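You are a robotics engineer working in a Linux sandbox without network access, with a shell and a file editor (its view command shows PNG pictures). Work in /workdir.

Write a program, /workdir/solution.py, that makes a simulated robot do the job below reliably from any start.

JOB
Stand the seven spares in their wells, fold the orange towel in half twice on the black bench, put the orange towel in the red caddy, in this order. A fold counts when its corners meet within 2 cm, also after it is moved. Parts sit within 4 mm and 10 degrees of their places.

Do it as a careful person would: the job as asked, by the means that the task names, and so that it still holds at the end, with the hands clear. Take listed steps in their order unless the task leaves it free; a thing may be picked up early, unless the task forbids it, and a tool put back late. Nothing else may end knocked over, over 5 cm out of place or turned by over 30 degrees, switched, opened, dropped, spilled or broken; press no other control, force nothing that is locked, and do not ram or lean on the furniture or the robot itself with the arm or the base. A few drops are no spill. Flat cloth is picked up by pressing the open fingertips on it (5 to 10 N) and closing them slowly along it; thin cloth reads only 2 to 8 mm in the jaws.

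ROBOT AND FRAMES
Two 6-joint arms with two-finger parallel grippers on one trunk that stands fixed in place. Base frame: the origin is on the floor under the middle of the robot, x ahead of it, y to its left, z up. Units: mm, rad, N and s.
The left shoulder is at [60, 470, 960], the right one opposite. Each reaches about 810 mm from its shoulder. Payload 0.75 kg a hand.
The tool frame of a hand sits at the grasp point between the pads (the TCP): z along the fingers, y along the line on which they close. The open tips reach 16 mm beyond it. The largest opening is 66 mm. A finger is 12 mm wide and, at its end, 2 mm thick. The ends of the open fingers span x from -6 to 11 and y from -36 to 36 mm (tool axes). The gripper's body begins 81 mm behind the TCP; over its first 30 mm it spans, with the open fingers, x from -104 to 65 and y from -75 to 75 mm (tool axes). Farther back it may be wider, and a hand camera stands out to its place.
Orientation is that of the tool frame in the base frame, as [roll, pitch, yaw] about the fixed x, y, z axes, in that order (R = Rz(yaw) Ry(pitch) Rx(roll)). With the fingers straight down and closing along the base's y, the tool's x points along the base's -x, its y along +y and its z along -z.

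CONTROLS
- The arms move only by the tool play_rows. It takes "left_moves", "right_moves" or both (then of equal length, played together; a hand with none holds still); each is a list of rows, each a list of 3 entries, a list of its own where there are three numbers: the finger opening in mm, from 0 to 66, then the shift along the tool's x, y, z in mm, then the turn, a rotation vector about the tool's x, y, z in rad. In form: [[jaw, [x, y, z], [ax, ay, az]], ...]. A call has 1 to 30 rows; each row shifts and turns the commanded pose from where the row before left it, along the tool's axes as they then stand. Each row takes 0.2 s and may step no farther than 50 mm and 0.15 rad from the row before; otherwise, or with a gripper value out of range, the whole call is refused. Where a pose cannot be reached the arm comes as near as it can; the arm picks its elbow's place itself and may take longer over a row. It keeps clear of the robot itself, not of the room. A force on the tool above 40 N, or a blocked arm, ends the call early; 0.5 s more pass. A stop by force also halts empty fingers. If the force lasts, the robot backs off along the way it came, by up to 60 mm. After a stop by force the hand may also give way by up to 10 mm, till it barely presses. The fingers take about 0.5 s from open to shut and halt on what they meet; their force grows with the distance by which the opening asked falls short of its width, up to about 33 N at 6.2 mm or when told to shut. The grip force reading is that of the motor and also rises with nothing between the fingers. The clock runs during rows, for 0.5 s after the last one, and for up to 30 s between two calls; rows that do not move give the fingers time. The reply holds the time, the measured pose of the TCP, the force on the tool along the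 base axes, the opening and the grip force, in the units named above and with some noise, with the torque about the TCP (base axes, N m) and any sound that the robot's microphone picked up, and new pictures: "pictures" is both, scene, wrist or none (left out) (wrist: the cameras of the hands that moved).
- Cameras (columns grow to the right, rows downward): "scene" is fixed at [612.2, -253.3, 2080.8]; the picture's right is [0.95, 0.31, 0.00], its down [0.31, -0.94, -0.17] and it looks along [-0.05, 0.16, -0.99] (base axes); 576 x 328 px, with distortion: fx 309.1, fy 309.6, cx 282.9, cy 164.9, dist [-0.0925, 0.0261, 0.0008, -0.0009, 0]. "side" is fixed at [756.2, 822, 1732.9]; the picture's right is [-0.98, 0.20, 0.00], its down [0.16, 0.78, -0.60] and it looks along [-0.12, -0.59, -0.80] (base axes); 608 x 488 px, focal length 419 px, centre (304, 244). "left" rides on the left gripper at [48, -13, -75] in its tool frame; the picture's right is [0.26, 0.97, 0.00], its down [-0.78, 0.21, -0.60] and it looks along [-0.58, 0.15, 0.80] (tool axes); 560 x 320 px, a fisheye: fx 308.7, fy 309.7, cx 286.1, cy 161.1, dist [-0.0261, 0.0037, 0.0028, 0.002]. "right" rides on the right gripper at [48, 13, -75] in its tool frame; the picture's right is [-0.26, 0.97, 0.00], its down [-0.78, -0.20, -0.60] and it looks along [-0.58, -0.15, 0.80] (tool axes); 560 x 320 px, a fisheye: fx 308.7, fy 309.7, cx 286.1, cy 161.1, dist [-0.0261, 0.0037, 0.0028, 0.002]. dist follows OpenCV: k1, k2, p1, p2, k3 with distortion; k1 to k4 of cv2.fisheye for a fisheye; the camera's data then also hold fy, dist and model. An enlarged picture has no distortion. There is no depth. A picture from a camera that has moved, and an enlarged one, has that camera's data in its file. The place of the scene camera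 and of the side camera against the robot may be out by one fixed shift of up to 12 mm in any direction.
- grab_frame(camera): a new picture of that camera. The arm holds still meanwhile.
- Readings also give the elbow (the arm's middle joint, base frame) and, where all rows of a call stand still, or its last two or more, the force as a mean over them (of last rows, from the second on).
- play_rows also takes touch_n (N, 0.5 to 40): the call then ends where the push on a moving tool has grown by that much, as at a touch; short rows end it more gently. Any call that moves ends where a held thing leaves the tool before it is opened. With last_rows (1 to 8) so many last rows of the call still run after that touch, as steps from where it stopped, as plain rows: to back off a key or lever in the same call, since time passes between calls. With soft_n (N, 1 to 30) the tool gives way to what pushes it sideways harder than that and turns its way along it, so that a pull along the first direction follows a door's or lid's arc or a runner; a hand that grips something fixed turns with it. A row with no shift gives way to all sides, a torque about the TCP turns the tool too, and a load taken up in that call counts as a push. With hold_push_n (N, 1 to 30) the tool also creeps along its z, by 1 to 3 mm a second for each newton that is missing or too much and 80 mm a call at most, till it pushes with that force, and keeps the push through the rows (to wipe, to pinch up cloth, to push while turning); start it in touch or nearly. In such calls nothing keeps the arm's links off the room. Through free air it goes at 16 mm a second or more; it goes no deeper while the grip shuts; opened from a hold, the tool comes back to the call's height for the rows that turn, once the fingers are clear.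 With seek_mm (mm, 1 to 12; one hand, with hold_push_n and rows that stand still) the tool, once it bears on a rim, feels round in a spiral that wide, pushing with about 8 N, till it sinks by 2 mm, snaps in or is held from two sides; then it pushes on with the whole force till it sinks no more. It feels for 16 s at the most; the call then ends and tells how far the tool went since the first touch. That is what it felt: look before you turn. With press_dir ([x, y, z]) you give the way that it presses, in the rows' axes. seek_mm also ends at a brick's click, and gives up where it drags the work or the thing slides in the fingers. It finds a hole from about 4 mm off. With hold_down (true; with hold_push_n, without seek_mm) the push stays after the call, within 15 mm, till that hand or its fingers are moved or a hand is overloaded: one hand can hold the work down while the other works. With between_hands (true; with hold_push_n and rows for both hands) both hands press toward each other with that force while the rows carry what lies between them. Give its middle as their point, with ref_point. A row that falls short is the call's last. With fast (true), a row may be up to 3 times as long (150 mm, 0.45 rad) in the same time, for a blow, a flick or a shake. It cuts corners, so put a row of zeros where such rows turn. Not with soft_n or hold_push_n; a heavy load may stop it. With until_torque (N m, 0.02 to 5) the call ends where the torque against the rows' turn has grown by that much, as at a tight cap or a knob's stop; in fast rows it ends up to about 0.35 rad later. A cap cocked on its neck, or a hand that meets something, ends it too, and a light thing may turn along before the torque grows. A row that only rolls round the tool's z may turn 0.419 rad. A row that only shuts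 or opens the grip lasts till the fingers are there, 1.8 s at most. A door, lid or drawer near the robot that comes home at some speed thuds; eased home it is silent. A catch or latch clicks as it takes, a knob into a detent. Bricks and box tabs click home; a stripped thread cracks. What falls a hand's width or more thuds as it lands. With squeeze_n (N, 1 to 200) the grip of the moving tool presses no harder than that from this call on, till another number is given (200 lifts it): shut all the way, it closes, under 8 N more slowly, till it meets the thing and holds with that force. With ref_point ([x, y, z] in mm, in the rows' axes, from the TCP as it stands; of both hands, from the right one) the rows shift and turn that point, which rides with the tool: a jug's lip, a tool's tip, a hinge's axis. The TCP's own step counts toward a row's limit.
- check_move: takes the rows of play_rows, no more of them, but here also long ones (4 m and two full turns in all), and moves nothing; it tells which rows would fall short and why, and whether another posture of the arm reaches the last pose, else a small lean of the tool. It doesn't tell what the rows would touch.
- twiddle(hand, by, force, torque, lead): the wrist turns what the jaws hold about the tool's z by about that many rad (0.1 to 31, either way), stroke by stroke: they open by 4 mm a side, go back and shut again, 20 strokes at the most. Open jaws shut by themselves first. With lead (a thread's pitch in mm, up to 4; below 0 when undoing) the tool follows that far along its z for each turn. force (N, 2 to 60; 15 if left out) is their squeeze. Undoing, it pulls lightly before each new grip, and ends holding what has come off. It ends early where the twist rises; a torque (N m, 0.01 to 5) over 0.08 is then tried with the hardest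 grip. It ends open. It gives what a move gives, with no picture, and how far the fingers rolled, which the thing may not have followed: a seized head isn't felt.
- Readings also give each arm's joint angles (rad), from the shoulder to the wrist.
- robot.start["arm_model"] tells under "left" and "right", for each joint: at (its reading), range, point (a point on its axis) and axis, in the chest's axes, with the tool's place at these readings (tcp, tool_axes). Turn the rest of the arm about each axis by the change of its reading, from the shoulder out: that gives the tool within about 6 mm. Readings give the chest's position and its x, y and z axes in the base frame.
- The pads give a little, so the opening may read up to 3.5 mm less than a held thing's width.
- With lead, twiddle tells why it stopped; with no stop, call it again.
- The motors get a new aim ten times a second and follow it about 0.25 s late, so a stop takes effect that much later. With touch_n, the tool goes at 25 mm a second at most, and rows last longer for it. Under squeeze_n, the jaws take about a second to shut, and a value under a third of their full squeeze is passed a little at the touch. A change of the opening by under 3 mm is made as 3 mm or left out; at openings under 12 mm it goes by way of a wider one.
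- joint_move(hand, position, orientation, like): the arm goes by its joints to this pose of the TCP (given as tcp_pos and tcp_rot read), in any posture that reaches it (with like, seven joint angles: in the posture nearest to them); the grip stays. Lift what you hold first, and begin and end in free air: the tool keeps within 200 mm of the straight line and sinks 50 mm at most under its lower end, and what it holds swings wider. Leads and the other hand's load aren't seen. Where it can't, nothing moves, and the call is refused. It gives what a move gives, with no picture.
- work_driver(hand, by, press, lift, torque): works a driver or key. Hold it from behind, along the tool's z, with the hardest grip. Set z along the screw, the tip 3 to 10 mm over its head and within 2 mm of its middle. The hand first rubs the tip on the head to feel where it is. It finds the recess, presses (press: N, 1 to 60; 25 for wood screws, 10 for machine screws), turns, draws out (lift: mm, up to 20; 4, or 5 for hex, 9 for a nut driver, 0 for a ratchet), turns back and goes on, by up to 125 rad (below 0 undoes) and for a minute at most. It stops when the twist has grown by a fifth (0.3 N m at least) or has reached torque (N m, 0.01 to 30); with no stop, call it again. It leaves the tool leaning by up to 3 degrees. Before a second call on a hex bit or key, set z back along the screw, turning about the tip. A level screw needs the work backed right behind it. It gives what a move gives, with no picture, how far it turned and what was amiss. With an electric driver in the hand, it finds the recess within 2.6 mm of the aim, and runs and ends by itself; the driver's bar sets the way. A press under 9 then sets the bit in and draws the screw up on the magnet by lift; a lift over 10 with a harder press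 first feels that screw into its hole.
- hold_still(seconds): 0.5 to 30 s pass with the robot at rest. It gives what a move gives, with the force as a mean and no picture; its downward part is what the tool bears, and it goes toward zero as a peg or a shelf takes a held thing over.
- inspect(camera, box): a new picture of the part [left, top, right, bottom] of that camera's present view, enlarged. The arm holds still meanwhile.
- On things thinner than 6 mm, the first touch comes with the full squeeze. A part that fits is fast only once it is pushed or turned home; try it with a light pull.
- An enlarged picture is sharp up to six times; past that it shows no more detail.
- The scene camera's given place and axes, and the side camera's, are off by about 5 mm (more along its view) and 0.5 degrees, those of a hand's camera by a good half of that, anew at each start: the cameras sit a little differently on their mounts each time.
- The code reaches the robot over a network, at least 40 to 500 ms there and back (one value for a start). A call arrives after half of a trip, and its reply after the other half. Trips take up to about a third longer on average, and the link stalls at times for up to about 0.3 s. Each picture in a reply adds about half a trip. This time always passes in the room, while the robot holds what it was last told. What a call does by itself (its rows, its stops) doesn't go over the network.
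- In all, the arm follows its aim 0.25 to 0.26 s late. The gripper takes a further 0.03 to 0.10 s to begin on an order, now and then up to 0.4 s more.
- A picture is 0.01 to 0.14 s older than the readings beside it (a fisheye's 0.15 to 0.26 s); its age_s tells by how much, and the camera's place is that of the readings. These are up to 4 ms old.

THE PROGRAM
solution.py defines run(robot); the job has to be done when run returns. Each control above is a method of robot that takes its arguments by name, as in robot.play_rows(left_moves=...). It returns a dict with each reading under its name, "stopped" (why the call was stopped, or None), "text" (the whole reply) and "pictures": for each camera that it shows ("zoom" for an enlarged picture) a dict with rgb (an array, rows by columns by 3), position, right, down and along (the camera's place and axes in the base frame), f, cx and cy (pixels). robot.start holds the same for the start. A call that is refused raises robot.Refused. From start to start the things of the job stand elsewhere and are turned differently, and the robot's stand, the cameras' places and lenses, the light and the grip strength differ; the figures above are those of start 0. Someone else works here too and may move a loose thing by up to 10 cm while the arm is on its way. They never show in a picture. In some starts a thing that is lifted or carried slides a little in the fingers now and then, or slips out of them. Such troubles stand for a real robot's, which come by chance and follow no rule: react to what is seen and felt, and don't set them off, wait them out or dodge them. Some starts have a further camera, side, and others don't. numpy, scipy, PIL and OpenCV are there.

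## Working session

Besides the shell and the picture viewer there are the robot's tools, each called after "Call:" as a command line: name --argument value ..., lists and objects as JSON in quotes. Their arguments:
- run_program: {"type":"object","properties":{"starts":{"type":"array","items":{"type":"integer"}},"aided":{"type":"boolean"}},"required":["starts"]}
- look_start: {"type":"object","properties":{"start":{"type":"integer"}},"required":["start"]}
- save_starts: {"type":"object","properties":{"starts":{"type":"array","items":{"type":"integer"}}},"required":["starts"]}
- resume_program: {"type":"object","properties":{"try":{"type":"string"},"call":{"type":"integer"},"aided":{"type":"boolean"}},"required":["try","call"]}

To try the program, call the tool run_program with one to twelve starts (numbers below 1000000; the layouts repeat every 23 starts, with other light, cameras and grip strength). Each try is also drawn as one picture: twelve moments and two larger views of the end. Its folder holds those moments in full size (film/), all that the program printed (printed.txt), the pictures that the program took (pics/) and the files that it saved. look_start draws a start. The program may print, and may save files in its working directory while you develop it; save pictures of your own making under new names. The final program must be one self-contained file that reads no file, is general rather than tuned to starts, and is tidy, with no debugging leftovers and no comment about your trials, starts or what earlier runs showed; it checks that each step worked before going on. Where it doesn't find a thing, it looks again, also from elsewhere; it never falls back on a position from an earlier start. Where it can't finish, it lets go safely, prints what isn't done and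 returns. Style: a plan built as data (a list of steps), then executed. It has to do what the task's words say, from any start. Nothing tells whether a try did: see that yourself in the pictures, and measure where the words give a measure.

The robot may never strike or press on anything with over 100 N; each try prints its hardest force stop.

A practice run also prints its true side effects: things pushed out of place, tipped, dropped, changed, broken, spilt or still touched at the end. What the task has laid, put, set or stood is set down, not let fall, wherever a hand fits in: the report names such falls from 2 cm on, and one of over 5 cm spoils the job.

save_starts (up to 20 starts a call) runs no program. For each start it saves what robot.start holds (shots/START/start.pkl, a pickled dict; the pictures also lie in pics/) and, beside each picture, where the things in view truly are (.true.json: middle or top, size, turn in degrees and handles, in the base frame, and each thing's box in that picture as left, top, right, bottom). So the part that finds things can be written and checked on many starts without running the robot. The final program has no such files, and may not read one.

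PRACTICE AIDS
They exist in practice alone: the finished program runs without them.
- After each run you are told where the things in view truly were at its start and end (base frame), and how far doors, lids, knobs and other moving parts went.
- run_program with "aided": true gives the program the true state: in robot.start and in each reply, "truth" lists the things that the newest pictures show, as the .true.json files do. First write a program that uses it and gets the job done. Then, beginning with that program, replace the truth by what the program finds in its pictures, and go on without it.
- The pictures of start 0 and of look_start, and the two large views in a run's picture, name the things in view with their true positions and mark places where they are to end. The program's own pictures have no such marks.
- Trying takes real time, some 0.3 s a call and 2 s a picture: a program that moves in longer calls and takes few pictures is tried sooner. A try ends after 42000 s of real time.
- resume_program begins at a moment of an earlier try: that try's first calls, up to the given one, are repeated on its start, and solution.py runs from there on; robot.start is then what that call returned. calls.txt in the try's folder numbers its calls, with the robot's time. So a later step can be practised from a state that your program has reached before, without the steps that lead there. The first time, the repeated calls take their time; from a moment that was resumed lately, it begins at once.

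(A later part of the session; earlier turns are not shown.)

```bash
cd /workdir && cat src/70_rig.py src/80_scene.py
```

```text
# ---------------------------------------------------------------- moving and looking

HANDS = ("left", "right")
OPEN = 66.0
FINGERS_DOWN = np.diag([-1.0, 1.0, -1.0])


class Unfinished(Exception):
    """A step can't be completed."""


class Mishap(Exception):
    """A move went otherwise than planned; the step may be tried again after a new look."""


def hand_axes(facing, lean=(0.0, 0.0, 0.0)):
    """Fingers down with the camera looking along the heading facing, then leaned so that the tips swing along lean."""
    return turn(np.cross(lean, UP)) @ about_z(facing) @ FINGERS_DOWN


class Arm:
    """One arm's state. Poses are true ones, save aim, which is the pose last commanded."""

    def __init__(self, name, link, survey):
        self.name, self.link, self.survey = name, link, survey
        self.jaw, self.aim, self.trim = OPEN, None, np.zeros(6)
        self.least_width = None  # the opening under which what it holds is lost
        self.sag = np.array([0.011, 0.055, 0.009])
        self.doubt = np.diag([0, 0, 0, 0, 0, 0, 0.003, 0.015, 0.002]) ** 2

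    def read(self, reply):
        self.read_pose = Pose(reply[self.name + "_tcp_pos"],
                              Rotation.from_euler("xyz", reply[self.name + "_tcp_rot"]).as_matrix())
        self.q = self.link.inverse(self.read_pose)
        self.width = reply[self.name + "_width"]
        self.force = np.array(reply.get(self.name + "_mean force", reply[self.name + "_contact_force"]))

    @property
    def offsets(self):
        return self.survey["joints", self.name]

    @property
    def pose(self):
        return self.link.forward(self.q + self.offsets).shifted(self.survey["base", self.name])

    def joints_for(self, pose):
        """What the joints read when the tool truly stands at this pose."""
        return self.link.inverse(pose.shifted(-self.survey["base", self.name])) - self.offsets

    def loads(self, q):
        """How far each of the sag's terms lets the joints hang below their command."""
        loads = np.zeros((6, 3))
        loads[1, :2] = 1.0, length((self.link.chain(q)[1][4] - self.link.shoulder)[:2]) / 1000 - 0.4
        loads[2, 2] = math.sin(q[1] + q[2])
        return loads

    def stiction(self, q):
        """By how much each joint trails its command, in rad; the shoulder's friction grows with its load."""
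        return np.array([4, max(11 + 30 * self.loads(q)[1, 1], 6), 5, 1.5, 1.5, 3.5]) / 1000

    def droop(self, q):
        return self.loads(q) @ self.sag

    def command(self, pose):
        q = self.joints_for(pose)
        return q - self.droop(q)

    @property
    def goal(self):
        """The true pose that the present command asks for."""
        q = self.link.inverse(self.aim) - self.trim
        return self.link.forward(q + self.droop(q) + self.offsets).shifted(self.survey["base", self.name])

    def row(self, q, jaw):
        """The row that takes the command to these joint angles and this opening; None keeps either as it is."""
        step = np.zeros(6) if q is None else (self.aim.inverse() * self.link.forward(q)).minus(Pose())
        step /= max(1, length(step[:3]) / 49, length(step[3:]) / 0.145)
        self.aim = self.aim * Pose().nudged(step)
        if jaw is not None:
            self.jaw, self.least_width = float(np.clip(jaw, 0, OPEN)), None
        return [self.jaw, np.round(step[:3], 4).tolist(), np.round(step[3:], 6).tolist()]

    def forget_aim(self):
        """Guesses the command from the readings, after the robot has changed it by itself."""
        self.aim, self.trim = self.link.forward(self.q - self.droop(self.q)), np.zeros(6)
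        self.doubt = block_diag(np.diag([12, 12, 12, 0.025, 0.025, 0.025]) ** 2, self.doubt[6:, 6:])

    def forget_depth(self, way):
        """Guesses from the readings how far the robot has moved the command along this way in order to press."""
        self.aim = self.aim.shifted(way * ((self.pose.p - self.goal.p) @ way))
        self.doubt[:3, :3] += np.outer(way, way) * 8 ** 2 + np.eye(3)

    def learn_aim(self):
        """With the hand at rest in free air, corrects the command and the sag by the readings."""
        q = self.link.inverse(self.aim) - self.trim
        jacobian = self.link.jacobian(q)
        slope = np.column_stack([np.eye(6), jacobian @ self.loads(q)])
        noise = jacobian * (0.004 + 0.5 * (self.stiction(q) - np.abs(self.trim)))
        gain = self.doubt @ slope.T @ np.linalg.inv(slope @ self.doubt @ slope.T + noise @ noise.T)
        step = gain @ jacobian @ (self.q - q - self.droop(q))
        self.aim, self.sag = self.aim.nudged(step[:6]), self.sag + step[6:]
        self.doubt = self.doubt - gain @ slope @ self.doubt

    def bearing_down(self, force):
        """The options under which the hand keeps pushing straight down."""
        return {"hold_push_n": force, "press_dir": (-self.aim.R[2]).tolist()}

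    def ease(self, *poses):
        return min(self.link.ease(pose) for pose in poses)

    def radius(self, points):
        return np.linalg.norm((np.asarray(points) - self.link.shoulder)[..., :2], axis=-1)

    def outward(self, point):
        return unit(at_height(np.asarray(point) - self.link.shoulder, 0))

    def polar(self, pose):
        """A pose as bearing, radius and height round the waist, with the hand's lean and spin against that bearing."""
        away = pose.p - self.link.shoulder
        R = about_z(-heading(away)) @ pose.R
        axis = np.cross(-UP, R[:, 2])
        swing = unit(axis) * math.atan2(length(axis), -R[2, 2])
        return np.array([heading(away), length(away[:2]), pose.p[2], swing[0], swing[1],
                         heading(-(turn(-swing) @ R)[:, 0])])

    def from_polar(self, polar):
        bearing, radius, z, swing_x, swing_y, spin = polar
        return Pose(at_height(self.link.shoulder + radius * level(bearing), z),
                    about_z(bearing) @ turn([swing_x, swing_y, 0]) @ about_z(spin) @ FINGERS_DOWN)

    def line_to(self, *stops):
        poses = [self.goal, *stops]

        def path(s):
            leg = min(int(s * len(stops)), len(stops) - 1)
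            return poses[leg].toward(poses[leg + 1], s * len(stops) - leg)
        return path

    def swing_to(self, *stops):
        polars = np.array([self.polar(pose) for pose in (self.goal, *stops)])
        return lambda s: self.from_polar([np.interp(s * len(stops), range(len(polars)), part) for part in polars.T])

    def raised(self, pose, by):
        """The pose lifted, and drawn in as far as the arm's reach asks."""
        pose = pose.shifted(UP * by)
        wrist = pose.p - self.link.hand * pose.R[:, 2] - self.link.shoulder
        excess = length(wrist[:2]) - math.sqrt((self.link.span - 10) ** 2 - wrist[2] ** 2)
        return pose.shifted(-max(excess, 0) * unit(at_height(wrist, 0)))

    def rest_pose(self):
        """Folded over the robot's own stand, out of the overhead camera's way."""
        return self.from_polar([-math.copysign(1.45, self.link.shoulder[1]), 230, self.link.shoulder[2] + 70, 0, 0, 0])


class Rig:
    """The robot's controls, in calibrated terms."""

    def __init__(self, robot):
        self.robot, start = robot, robot.start
        links = {hand: Linkage(start["arm_model"][hand], start["chest position"]) for hand in HANDS}
        self.survey = Survey(links)
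        self.arms = [Arm(hand, links[hand], self.survey) for hand in HANDS]
        self.lenses = {name: View(picture) for name, picture in start["pictures"].items()}
        self.read(start)
        for arm in self.arms:
            arm.forget_aim()
            arm.mount = arm.read_pose.inverse() * self.lenses[arm.name].pose

    def read(self, reply):
        self.reply = reply
        for arm in self.arms:
            arm.read(reply)

    def play(self, commands, jaws=None, **options):
        """Plays lists of joint commands, one list per arm, with a list of openings for all."""
        first, count = 0, len(next(iter(commands.values())))
        jaws = [None] * count if jaws is None else jaws
        while first < count:
            part = slice(first, first + 30)
            moves = {arm.name + "_moves": list(map(arm.row, joints[part], jaws[part])) for arm, joints in commands.items()}
            self.read(self.robot.play_rows(**moves, **options))
            stopped = self.reply["stopped"]
            if "hold_push_n" not in options and any(length(arm.goal.p - arm.pose.p) > 50 for arm in commands):
                stopped = stopped or "the arm did not follow"
            if stopped:
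                note("STOPPED", stopped[:90], [arm.width for arm in commands])
            for arm in commands:
                if stopped or "out of reach" in self.reply["text"]:
                    arm.forget_aim()
                elif "hold_push_n" in options:
                    arm.forget_depth(arm.aim.R @ options.get("press_dir", UP))
            for arm in commands:
                if arm.least_width and arm.width < arm.least_width:
                    arm.least_width = None
                    raise Mishap(f"the {arm.name} hand lost its hold")
            if stopped and "held thing" not in stopped:
                raise Mishap(stopped)
            first += int(re.search(r"row (\d+)", stopped + " row 30")[1]) if stopped else 30

    def follow(self, paths, speed=200.0, rest=1, touching=False, **options):
        """Moves arms together along paths, each a function from 0..1 to true poses, easing in and out."""
        marks = np.linspace(0, 1, 41)
        cost = np.full(40, 1e-6)
        for path in paths.values():
            poses = [path(s) for s in marks]
            steps = np.array([b.minus(a) for a, b in zip(poses, poses[1:])])
            cost = np.maximum.reduce([cost, np.linalg.norm(steps[:, :3], axis=1) / (0.2 * speed),
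                                      np.linalg.norm(steps[:, 3:], axis=1) / min(0.125, speed / 1000)])
        total = np.append(0, np.cumsum(cost))
        count = int(math.ceil(total[-1])) + 2
        pace = np.minimum(1, np.minimum(np.arange(count) + 1, count - np.arange(count)) / 3)
        stations = np.interp(np.cumsum(pace) / pace.sum() * total[-1], total, marks)
        commands = {}
        for arm, path in paths.items():
            before, commands[arm] = arm.command(path(0)), []
            for s in stations:
                q = arm.command(path(s))
                slack = arm.stiction(q)
                arm.trim, before = np.clip(arm.trim + 300 * slack * (q - before), -slack, slack), q
                commands[arm].append(q + arm.trim)
            commands[arm] += commands[arm][-1:] * rest
        self.play(commands, **options)
        if not touching:
            for arm in paths:
                arm.learn_aim()

    def line(self, arm, pose, speed=120.0, **options):
        self.follow({arm: arm.line_to(pose)}, speed, **options)

    def lines(self, routes, speed=90.0, **options):
        self.follow({arm: arm.line_to(*poses) for arm, poses in routes.items()}, speed, **options)

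    def swing(self, arm, pose, speed=210.0, **options):
        self.follow({arm: arm.swing_to(pose)}, speed, **options)

    def settle(self, goals, within=1.5, tries=4):
        """Corrects the commands till each arm stands at its goal."""
        for _ in range(tries):
            errors = {arm: goal.minus(arm.pose) for arm, goal in goals.items()}
            paths = {arm: arm.line_to(arm.goal.nudged(0.8 * error)) for arm, error in errors.items()
                     if length(error * [1, 1, 0.5, 40, 40, 40]) > within}
            if not paths:
                return
            self.follow(paths, 60.0)

    def grip(self, arms, jaw, rows=3, **options):
        self.play({arm: [None] * rows for arm in arms}, [jaw] * rows, **options)

    def press(self, arm, force, rows):
        """Lets the hand creep straight down till it pushes with this force."""
        self.play({arm: [None] * rows}, **arm.bearing_down(force))

    def park(self, *arms):
        """Draws arms up and in, then round to their rest."""
        paths = {}
        for arm in arms:
            rest = arm.rest_pose()
            if length(arm.pose.p - rest.p) > 40:
                paths[arm] = arm.swing_to(arm.from_polar([arm.polar(arm.goal)[0], *arm.polar(rest)[1:]]), rest)
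        if paths:
            self.follow(paths, 210.0, rest=0)

    def calibrated(self, view, arm):
        """Gives a picture its camera's true pose and, for a hand's camera, the fingers' shade."""
        view.source = (arm.name, arm.q, arm.mount) if arm else ("scene", None, self.lenses["scene"].pose)
        self.survey.refresh(view)
        if arm:
            view.hidden = finger_shade(view, arm.pose.inverse() * view.pose, arm.width, 2.5)
        return view

    def look(self, arm=None):
        """A new picture from an arm's camera, or from the overhead one."""
        name = arm.name if arm else "scene"
        reply = self.robot.grab_frame(camera=name)
        return self.with_pose(View(reply["pictures"][name]), arm)

    def with_pose(self, view, arm):
        if arm:
            arm.q = arm.link.inverse(view.pose * arm.mount.inverse())
        return self.calibrated(view, arm)

    def enlarged(self, middle, half, arm=None):
        name = arm.name if arm else "scene"
        size = self.lenses[name].size
        middle = np.clip(middle, 0, size)
        box = np.concatenate([np.maximum(middle - half, 0), np.minimum(middle + half, size)])
        reply = self.robot.inspect(camera=name, box=[int(round(v)) for v in box])
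        return self.with_pose(View(reply["pictures"]["zoom"]), arm)

    def lens(self, arm=None):
        """A camera's whole view from where it now stands, to reckon with; its picture is an old one."""
        return self.calibrated(copy.copy(self.lenses[arm.name if arm else "scene"]), arm)

    def zoom(self, points, arm=None, margin=15.0):
        """An enlarged picture that takes in these points."""
        wide = self.lens(arm)
        pixels = wide.pixels(np.atleast_2d(points))
        pad = margin * wide.focal[0] / length(np.mean(np.atleast_2d(points), axis=0) - wide.pose.p)
        half = np.maximum(np.ptp(pixels, axis=0) / 2 + pad, wide.size / 12)
        return self.enlarged((pixels.min(axis=0) + pixels.max(axis=0)) / 2, half, arm)

    def overview(self, points):
        """A sharp overhead picture of these points, stitched from enlarged tiles."""
        wide = self.lens()
        pixels = np.clip(wide.pixels(points), 0, wide.size)
        half, rim = wide.size / [12, 8.6], 5
        counts = np.ceil((np.ptp(pixels, axis=0) + 1) / (2 * (half - rim)))
        low = (pixels.min(axis=0) + pixels.max(axis=0)) / 2 - counts * (half - rim)
        tiles = np.unique((pixels - low) // (2 * (half - rim)), axis=0)
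        return stitched([self.enlarged(low + (2 * tile + 1) * (half - rim), half) for tile in tiles])


# ---------------------------------------------------------------- the workplace

class Workplace:
    """What is known of the bench and the things on it."""

    def __init__(self, robot):
        self.rig = Rig(robot)
        self.survey, self.arms = self.rig.survey, self.rig.arms
        self.caddy_key = self.top = self.towel = self.roughness = None
        self.spares, self.seated, self.handled = {}, set(), set()
        self.misses, self.bad_spots = [], []
        self.hop = self.held = None
        self.hem = self.lower_end = None  # from the top layer's end to its stripe; where the lower layers end

    @property
    def bench(self):
        return self.survey.bench

    @property
    def caddy(self):
        return self.survey.landmark(self.caddy_key)


def caddy_corners(pose):
    return pose(np.column_stack([CORNER_SIGNS * CADDY_HALF, np.full(4, CADDY_RIM / 2)]))


def find_caddy(work):
    """Finds the caddy, and by it the bench's height, from overhead."""
    rig = work.rig
    for _ in range(3):
        rig.park(*rig.arms)
        for rough in spot_caddy(rig.look())[:3]:
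            view = rig.zoom(caddy_corners(rough), margin=30)
            ray = np.append(unit(rough.p - view.pose.p), np.zeros(3))
            fit = fit_caddy(view, rough, np.column_stack([loose(6, 6, 0, 0.01, 0.03), 40 * ray]))
            if fit.score > 0.45 - 0.02 * len(work.seated):
                work.caddy_key = work.survey.new_landmark(fit.pose)
                work.survey.add(work.caddy_key, fit)
                return
    raise Unfinished("the red caddy was not found")


def check_caddy(work):
    """Looks from overhead whether the caddy is still in its place, and finds it anew if not."""
    work.rig.park(*work.rig.arms)
    fit = Fit(work.rig.zoom(caddy_corners(work.caddy), margin=30), caddy_edges, work.caddy, loose(3, 3, spin=0.01))
    if fit.score < 0.25 or fit.strain > 1.5:
        note("caddy moved", fit.score, fit.strain)
        find_caddy(work)


def find_bench(work):
    """Finds the bench's top, which arms reach it, and the towel on it."""
    work.top = spot_bench(work.rig.look(), work.caddy)
    work.arms = [arm for arm in work.rig.arms if work.top.depth(arm.link.shoulder) > -600]
    find_towel(work)


def find_towel(work):
    """Finds the towel's outline from overhead, and how wrinkled it is where."""
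    rig = work.rig
    for _ in range(3):
        rig.park(*rig.arms)
        work.top = Outline([at_height(corner, work.bench) for corner in work.top.corners])
        rough = spot_towel(rig.look(), work.top)
        if rough:
            view = rig.zoom(rough.corners, margin=60)
            work.towel = towel = spot_towel(view, work.top) or rough
            work.roughness = lambda points: roughness(view, towel, points)
            tag(what="towel", corners=towel.corners)
            note("towel", towel.corners[:, :2].ravel(), towel.length, towel.widths, towel.misfit)
            return view
    raise Unfinished("the orange towel was not found")


def sight_caddy(work, view):
    """Fits the caddy in a picture and, where that works, improves the calibration by it."""
    fit = fit_caddy(view, work.caddy, work.survey.freedom(view, work.caddy.p, work.caddy_key))
    good = fit.score > 0.45 and fit.share > 0.12 and fit.strain < 6
    note("caddy", view.source[0], fit.score, fit.share, fit.strain, good)
    if good:
        work.survey.add(work.caddy_key, fit)
    return good


def aimed(arm, eye, target, roll=0.0):
    """The tool pose that puts the hand's camera at eye with the target showing between the fingertips."""
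    sight = arm.mount.R @ unit([0.0, -0.2, 1.0])
    wanted = unit(target - eye)
    R = hand_axes(heading(wanted))
    axis = np.cross(R @ sight, wanted)
    R = turn(wanted * roll) @ turn(unit(axis) * math.asin(length(axis))) @ R
    return Pose(eye - R @ arm.mount.p, R)


def calibration_pose(work, arm, target, steepest):
    """The reachable view of a target that tells most about the arm, or else the one that looks down most steeply."""
    survey, bearing = work.survey, heading(target - arm.link.shoulder)
    best = (-np.inf, None)
    for swing, radius, height, roll in itertools.product(
            (-0.9, -0.45, 0, 0.45, 0.9), (220, 330, 440, 540), (230, 320, 410), (-0.7, 0, 0.7)):
        eye = at_height(arm.link.shoulder + radius * level(bearing + swing), work.bench + height)
        pose = aimed(arm, eye, target, roll)
        steepness = height / length(target - eye)
        if arm.ease(pose) < 0.1 or steepness < 0.38 or not in_free_air(work, arm, pose):
            continue
        slope = survey.slope((arm.name, arm.link.inverse(pose), arm.mount), eye)[:, :survey.blocks["mount", "scene"].start]
        spread = slope @ survey.spread[:slope.shape[1], :slope.shape[1]] @ slope.T
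        gain = np.linalg.slogdet(spread + survey.JITTER)[1] - length(target - eye) / 500
        best = max(best, (min(steepness, 0.85) - abs(roll) - abs(swing) if steepest else gain, pose), key=lambda b: b[0])
    return best[1]


def in_free_air(work, arm, pose):
    """Whether a hand at this pose is well clear of the bench's things, the robot's stand and the other arm's rest."""
    others = [other.rest_pose().p for other in work.rig.arms if other is not arm]
    over_stand = pose.p[0] < 260 and abs(pose.p[1]) < 700
    return (pose.p[2] > work.bench + (200 if over_stand else 145) and length((pose.p - others[0])[:2]) > 330
            and length((pose.p - arm.link.shoulder)[:2]) > 200)


def calibrate(work, arm, count=6):
    """Looks at the caddy from several sides to learn the arm's joint offsets and its camera's mount."""
    rig, views = work.rig, []
    for attempt in range(count + 4):
        target = work.caddy([0, 60 - 7 * attempt, RACK_TOP])
        with contextlib.suppress(Mishap):
            rig.swing(arm, calibration_pose(work, arm, target, steepest=attempt == 0), rest=2)
        far = length(arm.pose.p - target) > 400
        view = rig.zoom(caddy_corners(work.caddy), arm, 40 if views else 90) if far else rig.look(arm)
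        if sight_caddy(work, view):
            views.append(view)
        if len(views) == count:
            break
    if len(views) < 4:
        raise Mishap(f"the {arm.name} hand's camera can't make out the caddy")
    for view in views:
        work.survey.withdraw(view)
        sight_caddy(work, work.survey.refresh(view))


def calibrate_arms(work):
    check_caddy(work)
    for arm in sorted(work.arms, key=lambda arm: arm.radius(work.caddy.p)):
        calibrate(work, arm)
        work.rig.park(arm)
```

```bash
cd /workdir && cat src/82_stock.py src/88_cloth_handling.py src/90_towel.py src/95_plan.py
```

```text
# ---------------------------------------------------------------- taking stock

ARM_REACH = 830.0
FALLEN = ["lying", "upside down"]


def seat_of(caddy, name):
    return caddy * Pose(at_height(well_mouth(name), CADDY_FLOOR))


def on_surfaces(work, points):
    """The points dropped onto what lies under them: the bench, the towel, the caddy's floor or its rack."""
    points, local = np.array(points, float), work.caddy.inverse()(points)[..., :2]
    in_well = np.any([np.linalg.norm(local - well_mouth(name)[:2], axis=-1) < 6 for name in WELLS], axis=0)
    in_caddy = np.where((local[..., 1] > RACK_EDGE) & ~in_well, RACK_TOP, CADDY_FLOOR)
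    points[..., 2] = work.bench + np.where(np.all(np.abs(local) < CADDY_HALF, axis=-1), in_caddy,
                                           CLOTH * (work.towel.depth(points) > 0))
    return points


def places_near(work, centre, radius, step=3.5):
    grid = Plan(Pose(centre), (radius, radius), step).points.reshape(-1, 3)
    return on_surfaces(work, grid[np.linalg.norm(grid - centre, axis=1) <= radius])


def places_in_reach(work, step):
    places = places_near(work, work.top.middle, length(BENCH_SIZE) / 2 + 60, step)
    nearest = np.min([arm.radius(places) for arm in work.arms], axis=0)
    return places[(work.top.depth(places) > -30) & (nearest < ARM_REACH)]


def look_over(work, points):
    """An overhead picture of these points and of what stands on them, with the arms out of the way."""
    work.rig.park(*work.rig.arms)
    points = np.atleast_2d(points)
    return work.rig.overview(np.concatenate([points + [x, y, z] for x, y in 30 * CORNER_SIGNS for z in (0, 90)]))


def without_caddy(work, view):
    """The picture with the caddy's edges hidden, so that they aren't taken for those of a spare."""
    view, caddy = copy.copy(view), work.caddy
    view.hidden = np.array(getattr(view, "hidden", np.zeros(view.rgb.shape[:2], np.uint8)))
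    points, tangents = caddy_edges(caddy.inverse()(view.pose.p))
    starts, ends = (np.round(view.pixels(caddy(points + step * tangents))).astype(int) for step in (-3, 3))
    widths = np.ceil(2.5 * view.focal[0] / np.linalg.norm(caddy(points) - view.pose.p, axis=1)).astype(int)
    for start, end, width in zip(*(column[view.holds(starts, -30)].tolist() for column in (starts, ends, widths))):
        cv2.line(view.hidden, start, end, 1, width)
    return view


def refit_spare(view, shape, pose, slack):
    """Fits a spare near a pose, letting it lean a little."""
    return fit_spare(view, shape, pose, carried(pose.p - shape.middle(pose)) @ loose(slack, slack, 1.5, 0.02, 0.06))


def search_spare(work, view, name, places):
    """Fits of a spare as it is expected and, unless that is plain, on these places; weighed by how likely they are."""
    shape, view, fits = SPARES[name], without_caddy(work, view), []
    if name in work.spares:
        fits.append(refit_spare(view, shape, work.spares[name], 4.0))
        fits[0].likeness *= 1.1
    for stances, odds in ((["standing"], 1.0), (FALLEN, 0.8 if name in work.handled else 0.6)):
        if not likeliest(vacant(work, name, fits), 0.55 * odds):
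            for fit in spot_spare(view, shape, places, stances, 4 + len(places) // 10000):
                misses = sum(other == name and length(shape.middle(fit.pose) - place) < 20 for other, place in work.misses)
                fit.likeness *= odds * 0.7 ** misses
                fits.append(fit)
    return fits


def vacant(work, name, fits):
    """Those fits of a spare that don't lie where another one is."""
    taken = [SPARES[other].middle(pose) for other, pose in work.spares.items() if other != name]
    return [fit for fit in fits if all(length((SPARES[name].middle(fit.pose) - place)[:2]) > 15 for place in taken)]


def recognise(work, view, name, places, least=LIKELY):
    """Notes where a picture shows a spare, and returns its fit or None."""
    best = likeliest(vacant(work, name, search_spare(work, view, name, places)), least)
    if best:
        work.spares[name] = nearest_twin(SPARES[name], best.pose, work.spares.get(name, best.pose))
    return best


def give_up_place(work, name, why):
    """Stops believing that a spare is where it was seen."""
    work.misses.append((name, SPARES[name].middle(work.spares.pop(name))))
    raise Mishap(why)


def likeliest(fits, least):
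    return max((fit for fit in fits if fit.likeness >= least), key=lambda fit: fit.likeness, default=None)


def take_stock(work):
    """Looks from overhead where the caddy and the towel are, and the spares that aren't in their wells yet."""
    check_caddy(work)
    find_towel(work)
    work.spares.update({name: seat_of(work.caddy, name) for name in work.seated})
    expected = {name: SPARES[name].middle(pose) for name, pose in work.spares.items() if name not in work.seated}
    if expected:
        view = look_over(work, on_surfaces(work, list(expected.values())))
        for name, place in expected.items():
            fit = recognise(work, view, name, places_near(work, place, 15))
            note("stock", name, fit and fit.likeness) if not fit or fit.likeness < 0.35 else None
            if not fit:
                del work.spares[name]
    missing = [name for name in SPARES if name not in work.spares]
    if missing:
        view, places = look_over(work, places_in_reach(work, 40.0)), places_in_reach(work, 4.0)
        fits = {name: search_spare(work, view, name, places) for name in missing}
        for name in sorted(missing, key=lambda name: -max([fit.likeness for fit in fits[name]], default=0)):
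            best = likeliest(vacant(work, name, fits[name]), 0.8 * LIKELY)
            note("found", name, best and (best.likeness, best.pose))
            if best:
                work.spares[name] = best.pose


def search_from_hands(work, name):
    """Looks for a spare with the hands' cameras, from several places over the bench."""
    places = places_in_reach(work, 4.0)
    for arm in work.arms:
        work.rig.park(*[other for other in work.rig.arms if other is not arm])
        middle = heading(work.top.middle - arm.link.shoulder)
        for swing, radius in itertools.product(np.arange(-1.2, 1.3, 0.4), (380, 640)):
            target = at_height(arm.link.shoulder + radius * level(middle + swing), work.bench)
            pose = aimed(arm, target + 340 * UP - 130 * arm.outward(target), target)
            if work.top.depth(target) > -60 and arm.ease(pose) > 0 and in_free_air(work, arm, pose):
                work.rig.swing(arm, pose, rest=2)
                near = places[np.linalg.norm(places - target, axis=1) < 220]
                best = recognise(work, work.rig.look(arm), name, near, 1.4 * LIKELY)
                note("sweep", name, target, best and (best.likeness, best.pose))
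                if best:
                    return
    work.misses.clear()
    raise Mishap(f"the {name} was not found")


# ---------------------------------------------------------------- handling cloth

TIP = FINGER_SECTIONS[0, 0]
LEAST_CLOTH = 1.2  # the opening under which the jaws hold no cloth
PINCH_JAW, PINCH_PUSH = 36.0, 7.0
SCOOP_ROLL, CLAMP_ROLL = 0.95, 0.8
HANG = 0.1
GRIP_DEPTH, GRIP_INSET = 30.0, 38.0  # how far from a folded towel's end and from its open side the fingertips clamp it


def tips_at(point, facing, roll=0.0, pitch=0.0, aside=0.0):
    """The tool pose with the fingertips at a point, swung to the left of facing by roll and along it by pitch."""
    R = turn(facing * roll) @ hand_axes(heading(facing), facing * pitch)
    return Pose(point - R @ [0, aside, TIP] + UP * 5 * abs(math.sin(pitch)), R)


def first_in_reach(arm, routes):
    """The first of these lists of poses that the arm takes with ease, or else the easiest."""
    routes = list(routes)
    eases = [min(arm.ease(*route), 0.05) for route in routes]
    note("reach", arm.name, int(np.argmax(eases)), max(eases)) if max(eases) < 0.05 else None
    if max(eases) < -0.05:
        raise Mishap(f"the towel is out of the {arm.name} arm's reach")
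    return routes[int(np.argmax(eases))]


def rolled(arm, point, facing, roll):
    """The pose with the fingertips at a point that comes as near to this roll as the arm allows."""
    return first_in_reach(arm, ([tips_at(point, facing, roll + change)] for change in sorted(np.arange(-1, 1, 0.04), key=abs)))[0]


def find_end(view, corners, inward, thickness, reach):
    """An end of the towel in a picture: its near and its far corner, given about where they are."""
    near, far = corners
    edges = []
    for start, end, cloth in ((near + 8 * inward, near + 90 * inward, far), (far + 8 * inward, far + 90 * inward, near),
                              (near + 8 * unit(far - near), far - 8 * unit(far - near), near + inward)):
        side = (start, end) if np.cross(end - start, cloth - start)[2] > 0 else (end, start)
        edges.append(cloth_side(view, *side, thickness, reach))
    if None in edges:
        raise Mishap("the towel isn't where it was seen")
    found = np.array([crossing(edge, edges[2]) for edge in edges[:2]])
    tag(what="end", corners=found)
    note("end", view.source[0], found[:, :2].ravel(), (found - corners)[:, :2].ravel())
    return found


def sight_end(work, arm, corners, inward, thickness):
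    """Looks with the hand's camera where exactly an end of the towel is."""
    rig, middle, arm.jaw = work.rig, corners.mean(axis=0), OPEN
    rig.park(*[other for other in rig.arms if other is not arm])
    lens, border = rig.lens(arm), np.concatenate([corners + depth * inward for depth in range(-15, 100, 15)])
    lens.hidden = finger_shade(lens, arm.mount, OPEN, 6)

    def merit(pose):
        lens.pose = pose * arm.mount
        seen = in_sight(lens, lens.pixels(border), 15).mean()
        return min(arm.ease(pose), 0.05) * 10 + seen - length(lens.pose.p - middle) / 1500

    poses = [aimed(arm, middle + height * UP - back * unit(inward + lean * arm.outward(middle)), middle)
             for height in (260, 330) for back in range(90, 400, 40) for lean in (0.3, 0.6, 1, 2, 8)]
    rig.swing(arm, max(poses, key=merit), rest=2)
    return find_end(rig.look(arm), corners, inward, thickness, 16)


def pinch(work, goals):
    """Presses the open fingertips on the flat cloth at these poses and closes them slowly along it."""
    rig = work.rig
    for arm in goals:
        arm.jaw = PINCH_JAW
    rig.follow({arm: arm.swing_to(arm.raised(goal, 150)) for arm, goal in goals.items()})
    rig.lines({arm: [goal.shifted(UP * 18)] for arm, goal in goals.items()}, rest=2)
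    rig.settle({arm: goal.shifted(UP * 18) for arm, goal in goals.items()}, 1.5, 2)
    rig.lines({arm: [arm.goal.shifted(-UP * 16)] for arm in goals}, 40.0, touching=True)
    rig.play({arm: [None] * 8 for arm in goals}, hold_push_n=PINCH_PUSH, squeeze_n=200)
    note("pressed", [(goal.inverse() * arm.pose).p for arm, goal in goals.items()])
    jaws = [*np.linspace(PINCH_JAW, 0, 10), 0, 0]
    rig.play({arm: [None] * len(jaws) for arm in goals}, jaws, hold_push_n=PINCH_PUSH)
    rig.grip(list(goals), 0.0)
    note("pinched", [((goal.inverse() * arm.pose).p, arm.width) for arm, goal in goals.items()])
    rig.lines({arm: [arm.pose.shifted(UP * 20)] for arm in goals}, 50.0)
    check_cloth(*goals)


def check_cloth(*arms):
    for arm in arms:
        if arm.width < LEAST_CLOTH:
            raise Mishap(f"the {arm.name} hand has no hold of the towel")
        arm.least_width = LEAST_CLOTH


def scoop(work, arm, near, far, inward):
    """Slips a finger under the rounded fold at an end of the towel, slides it along that end and clamps all layers."""
    rig, facing, arm.jaw = work.rig, work.towel.across, OPEN
    side, grip = np.sign(np.cross(facing, inward)[2]), near + GRIP_INSET * unit(far - near)
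    stops = [far - 7 * facing + depth * inward + height * UP for depth, height in ((-15, 150), (-15, 14), (-15, 3), (18, 0))]
    high, low, down, entered, under, clamp = first_in_reach(arm, (
        [tips_at(stop, facing, side * SCOOP_ROLL, pitch, -side * (OPEN / 2 + 1)) for stop in (*stops, grip + (GRIP_DEPTH - 4) * inward)]
        + [tips_at(grip + GRIP_DEPTH * inward + 12 * UP, facing, side * CLAMP_ROLL, pitch, -side * 3)]
        for pitch in np.arange(0, 0.5, 0.05)))
    rig.swing(arm, high)
    rig.line(arm, low)
    rig.line(arm, arm.goal.nudged(down.minus(arm.pose)), 40.0, touching=True)
    rig.press(arm, 2, 6)
    note("scoop down", arm.pose.p - down.p)
    rig.line(arm, arm.goal.shifted(at_height(entered.p - arm.pose.p, 0)), 50.0, touching=True, **arm.bearing_down(2))
    note("entered", arm.pose.p - entered.p)
    rig.lines({arm: [under.shifted(UP * 3 - 14 * facing - 12 * inward), under.shifted(UP * 3)]}, 60.0, touching=True)
    note("scoop in", arm.pose.p - under.p)
    peek(work, arm)
    start, parts = arm.goal, np.minimum(np.arange(1, 11) / 8, 1)
    rig.play({arm: [arm.command(start.toward(clamp, min(1.1 * part, 1))) for part in parts]}, list(OPEN * (1 - parts)),
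             squeeze_n=200)
    note("clamped", arm.pose.p - clamp.p, arm.width)
    peek(work, arm)
    check_cloth(arm)
    return at_height(arm.pose(TIP * UP) - near, 0)


def nudge_end(work, arm, edge, inward, depth):
    """Pushes the towel's edge in by this much with the flat side of the shut fingers."""
    rig, arm.jaw = work.rig, 0.0
    high, low, pushed = first_in_reach(arm, (
        [tips_at(edge + ahead * inward + height * UP, inward, 0, pitch) for ahead, height in ((-20, 130), (-20, 5), (depth - 5, 5))]
        for pitch in np.arange(0.1, 0.8, 0.04)))
    rig.swing(arm, high)
    rig.line(arm, low, 80.0)
    rig.line(arm, arm.goal.nudged(pushed.minus(arm.pose)), 25.0, rest=2, touching=True)
    note("squared", depth, arm.pose.p - pushed.p)
    peek(work, arm)
    rig.lines({arm: [low, high]})


# ---------------------------------------------------------------- folding and stowing the towel

OPEN_TOWEL, HALF_TOWEL, QUARTER_TOWEL = (400.0, 248.0), (395.0, 124.0), (200.0, 124.0)
PINCH_FROM_END = 45.0


def lies_as(towel, size):
    """Whether the towel's outline is a neat rectangle of about this length and width."""
    return abs(towel.length - size[0]) < 22 and np.all(np.abs(towel.widths - size[1]) < 18) and towel.misfit < 1500


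def folding_place(work):
    """Where on the bench the middle of the first fold is to lie: between the arms and clear of the caddy."""
    top, between = work.top, np.mean([arm.link.shoulder for arm in work.arms], axis=0)
    place = at_height(between + 400 * top.across, work.bench)
    place += top.across * max((top.corners[0] - place) @ top.across + 180, 0)
    return place + top.along * max(between[1] + 10 - place[1], np.max((caddy_corners(work.caddy) - place) @ top.along) + 245)


def fold_along(work):
    """Lifts the towel by its middle line, so that its halves hang together, and lays it down again."""
    rig, (left, right), across, along = work.rig, work.arms, work.top.across, work.top.along
    find_towel(work)
    towel = work.towel
    if lies_as(towel, HALF_TOWEL):
        return
    if not lies_as(towel, OPEN_TOWEL):
        raise Unfinished("the towel doesn't lie flat")
    signs, holds, routes = {left: -1, right: 1}, {}, {}
    for arm, corners in ((left, towel.corners[[3, 2]]), (right, towel.corners[:2])):
        inward = signs[arm] * towel.along
        holds[arm] = sight_end(work, arm, corners, inward, CLOTH).mean(axis=0) + PINCH_FROM_END * inward
    for arm, sign in signs.items():
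        hold, inward = holds[arm], sign * towel.along
        end = folding_place(work) - sign * along * (length(holds[left] - holds[right]) / 2 + 2)
        routes[arm] = first_in_reach(arm, (
            [tips_at(hold + CLOTH * UP, inward, 0, pitch), tips_at(hold + 170 * UP - 3 * inward, inward, 0, pitch)]
            + [tips_at(end + ahead * across + height * UP, sign * along, sign * roll * part, pitch) for ahead, height, part in
               ((-175, 155, 0), (-90, 70, 0.5), (-22, 14, 1), (0, 8, 1), (25, 25, 1), (25, 150, 0))]
            for pitch in np.arange(0, 1, 0.05) for roll in np.arange(0.6, -0.01, -0.1)))
    pinch(work, {arm: route[0] for arm, route in routes.items()})
    rig.lines({arm: route[1:2] for arm, route in routes.items()})
    note("up", left.width, right.width)
    rig.lines({arm: route[2:3] for arm, route in routes.items()})
    rig.lines({arm: route[3:6] for arm, route in routes.items()}, touching=True)
    rig.grip([left, right], 20.0)
    rig.lines({arm: route[6:] for arm, route in routes.items()})
    find_towel(work)
    if not lies_as(work.towel, HALF_TOWEL):
        raise Mishap("the towel's long edges don't meet")


def fold_across(work):
    """Takes the halved towel by its left end, draws it straight and lays that end on the other."""
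    rig, arm, view = work.rig, work.arms[0], find_towel(work)
    towel, along, across = work.towel, work.towel.along, work.towel.across
    if lies_as(towel, QUARTER_TOWEL):
        return
    if not lies_as(towel, HALF_TOWEL):
        raise Unfinished("the towel doesn't lie in half")
    work.hem = np.ptp(border_and_stripe(view, towel.corners[3], -along, across, 2 * CLOTH))
    near, far = sight_end(work, arm, towel.corners[[3, 2]], -along, 2 * CLOTH)
    grip = scoop(work, arm, near, far, -along)
    depth, inset = -grip @ along, grip @ across - 3
    room = np.max((caddy_corners(work.caddy) - towel.corners[0]) @ along) + 210
    drag = along * max(room, 20 - towel.corners[0, 1], 30)
    rig.line(arm, tips_at(near + grip + drag + 22 * across + 20 * UP, across, -0.7), 90.0)
    corners = towel.corners[:2] + drag
    near, far = find_end(rig.zoom(np.vstack([corners, corners + 90 * along]), margin=50), corners, along, 2 * CLOTH, 40)
    work.lower_end, end = near, near + inset * across
    route = first_in_reach(arm, (
        [tips_at(end + back * along + height * UP, across, roll, pitch) for back, height, roll in
         ((290, 100, -0.3), (200, 175, 0), (110, 100, 0), (depth + 12, 40, 0), (depth - 2, 20, 0), (-25, 36, 0), (0, 140, 0))]
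        for pitch in np.arange(0, 0.6, 0.03)))
    rig.lines({arm: route[:3]})
    rig.lines({arm: route[3:5]}, 60.0, touching=True)
    note("laid", depth, inset, arm.pose.p - route[4].p, arm.width)
    peek(work, arm, 100)
    rig.grip([arm], PINCH_JAW)
    rig.line(arm, route[5], 40.0)
    rig.line(arm, route[6])
    find_towel(work)
    if not lies_as(work.towel, QUARTER_TOWEL):
        raise Mishap("the towel's ends don't meet")


def in_caddy(work):
    """Whether all of the towel lies in the caddy's compartment."""
    corners = work.caddy.inverse()(work.towel.corners)[:, :2]
    return bool(np.all((corners > -CADDY_HALF - 4) & (corners < [CADDY_HALF[0] + 4, RACK_EDGE + 4])))


def open_corner(work):
    """The corner of the folded towel's outline at which its four corners meet, and the ways along and across from there."""
    towel = work.towel
    pointing = work.caddy.R @ [-1, 1, 0] if in_caddy(work) else -towel.along - towel.across
    corner = towel.corners[np.argmax(towel.corners @ pointing)] + UP * CADDY_FLOOR * in_caddy(work)
    return corner, *(axis * np.sign(axis @ (towel.middle - corner)) for axis in (towel.along, towel.across))


def stagger(work):
    """Looks by how much layers stand out beyond others at the folded towel's open end."""
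    view = find_towel(work)
    corner, inward, aside = open_corner(work)
    border, stripe = border_and_stripe(view, corner, inward, aside, 4 * CLOTH)
    lower = border if in_caddy(work) else (work.lower_end - corner) @ inward
    note("stagger", stripe - work.hem - border, lower - border)
    return max(stripe - work.hem, lower) - border


def square_corners(work):
    """Pushes layers that stand out at the folded towel's open end flush with the others."""
    for _ in range(3):
        excess = stagger(work)
        if excess < (6 if in_caddy(work) else 13):
            return
        corner, inward, aside = open_corner(work)
        arm, corners = rack_arm(work), np.array([corner, corner + aside * work.towel.widths.mean()])
        nudge_end(work, arm, sight_end(work, arm, corners, inward, 4 * CLOTH)[0] + 16 * aside, inward, min(excess + 5, 25))
    if stagger(work) > 17:
        raise Mishap("the towel's corners don't meet")


def stowing_route(work, arm):
    """Poses that bring the hanging towel over the caddy, lay it down toward the robot and draw the fingers off it."""
    ahead, facing, end = work.caddy.R[:, 0], -work.caddy.R[:, 1], work.caddy([-75, 20 - GRIP_INSET, CADDY_FLOOR])
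    return [rolled(arm, end + x * ahead + height * UP, facing, roll) for x, height, roll in (
        (110, 305, HANG), (190, 200, HANG), (205, 160, 0.2), (140, 90, 0.5), (50, 25, 0.6), (0, 14, 0.6), (-48, 30, 0.1), (-48, 130, 0))]


def stow_towel(work):
    """Takes the folded towel by its open end, carries it over the spares and lays it in the caddy the same way up."""
    rig, arm = work.rig, rack_arm(work)
    check_caddy(work)
    find_towel(work)
    towel, along, across = work.towel, work.towel.along, work.towel.across
    if not lies_as(towel, QUARTER_TOWEL):
        raise Unfinished("the towel isn't folded")
    if in_caddy(work):
        return
    route = stowing_route(work, arm)
    near, far = sight_end(work, arm, towel.corners[:2], along, 4 * CLOTH)
    grip = near + scoop(work, arm, near, far, along)
    rig.lines({arm: [rolled(arm, grip + ahead * along + height * UP, across, roll) for ahead, height, roll in
                     ((10, 30, 0.7), (80, 150, HANG), (80, 215, HANG))]}, 70.0)
    rig.follow({arm: arm.swing_to(rolled(arm, grip - 40 * along + 310 * UP, across, HANG), route[0])}, 110.0)
    peek(work, arm, 200)
    rig.lines({arm: route[1:4]}, 70.0)
    rig.lines({arm: route[4:6]}, 70.0, touching=True)
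    peek(work, arm, 170)
    rig.grip([arm], 44.0)
    peek(work, arm, 170)
    rig.line(arm, route[6], 50.0)
    rig.line(arm, route[7])
    find_towel(work)
    if not (in_caddy(work) and lies_as(work.towel, QUARTER_TOWEL)):
        raise Mishap("the towel doesn't lie folded in the caddy")


# ---------------------------------------------------------------- the plan

TRIES = 10
Step = collections.namedtuple("Step", "what action arguments", defaults=[()])

PLAN = [
    Step("find the red caddy", find_caddy),
    Step("find the bench and the towel", find_bench),
    Step("calibrate the arms by the caddy", calibrate_arms),
    *[Step(f"stand the {name} in its well", seat_spare, (name,)) for name in SPARES],
    Step("check that all spares stand in their wells", check_seats),
    Step("fold the towel in half along its length", fold_along),
    Step("fold the towel in half across", fold_across),
    Step("square the towel's corners", square_corners),
    Step("put the towel in the caddy", stow_towel),
    Step("square the towel's corners in the caddy", square_corners),
]


def carry_out(work, step):
    """Does a step; after a mishap, frees the hands and tries it again."""
    for attempt in range(TRIES):
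        try:
            if attempt:
                free_hands(work)
            return step.action(work, *step.arguments)
        except (Mishap, work.rig.robot.Refused) as mishap:
            note("MISHAP", step.what, mishap)
            print(f"While trying to {step.what}: {mishap}")
    raise Unfinished(f"it went wrong {TRIES} times")


def run(robot):
    work = Workplace(robot)
    for index, step in enumerate(PLAN):
        try:
            carry_out(work, step)
        except Unfinished as reason:
            print(f"Stopped: {reason}. Not done: {'; '.join(step.what for step in PLAN[index:])}.")
            return
    print("The job is done.")
```

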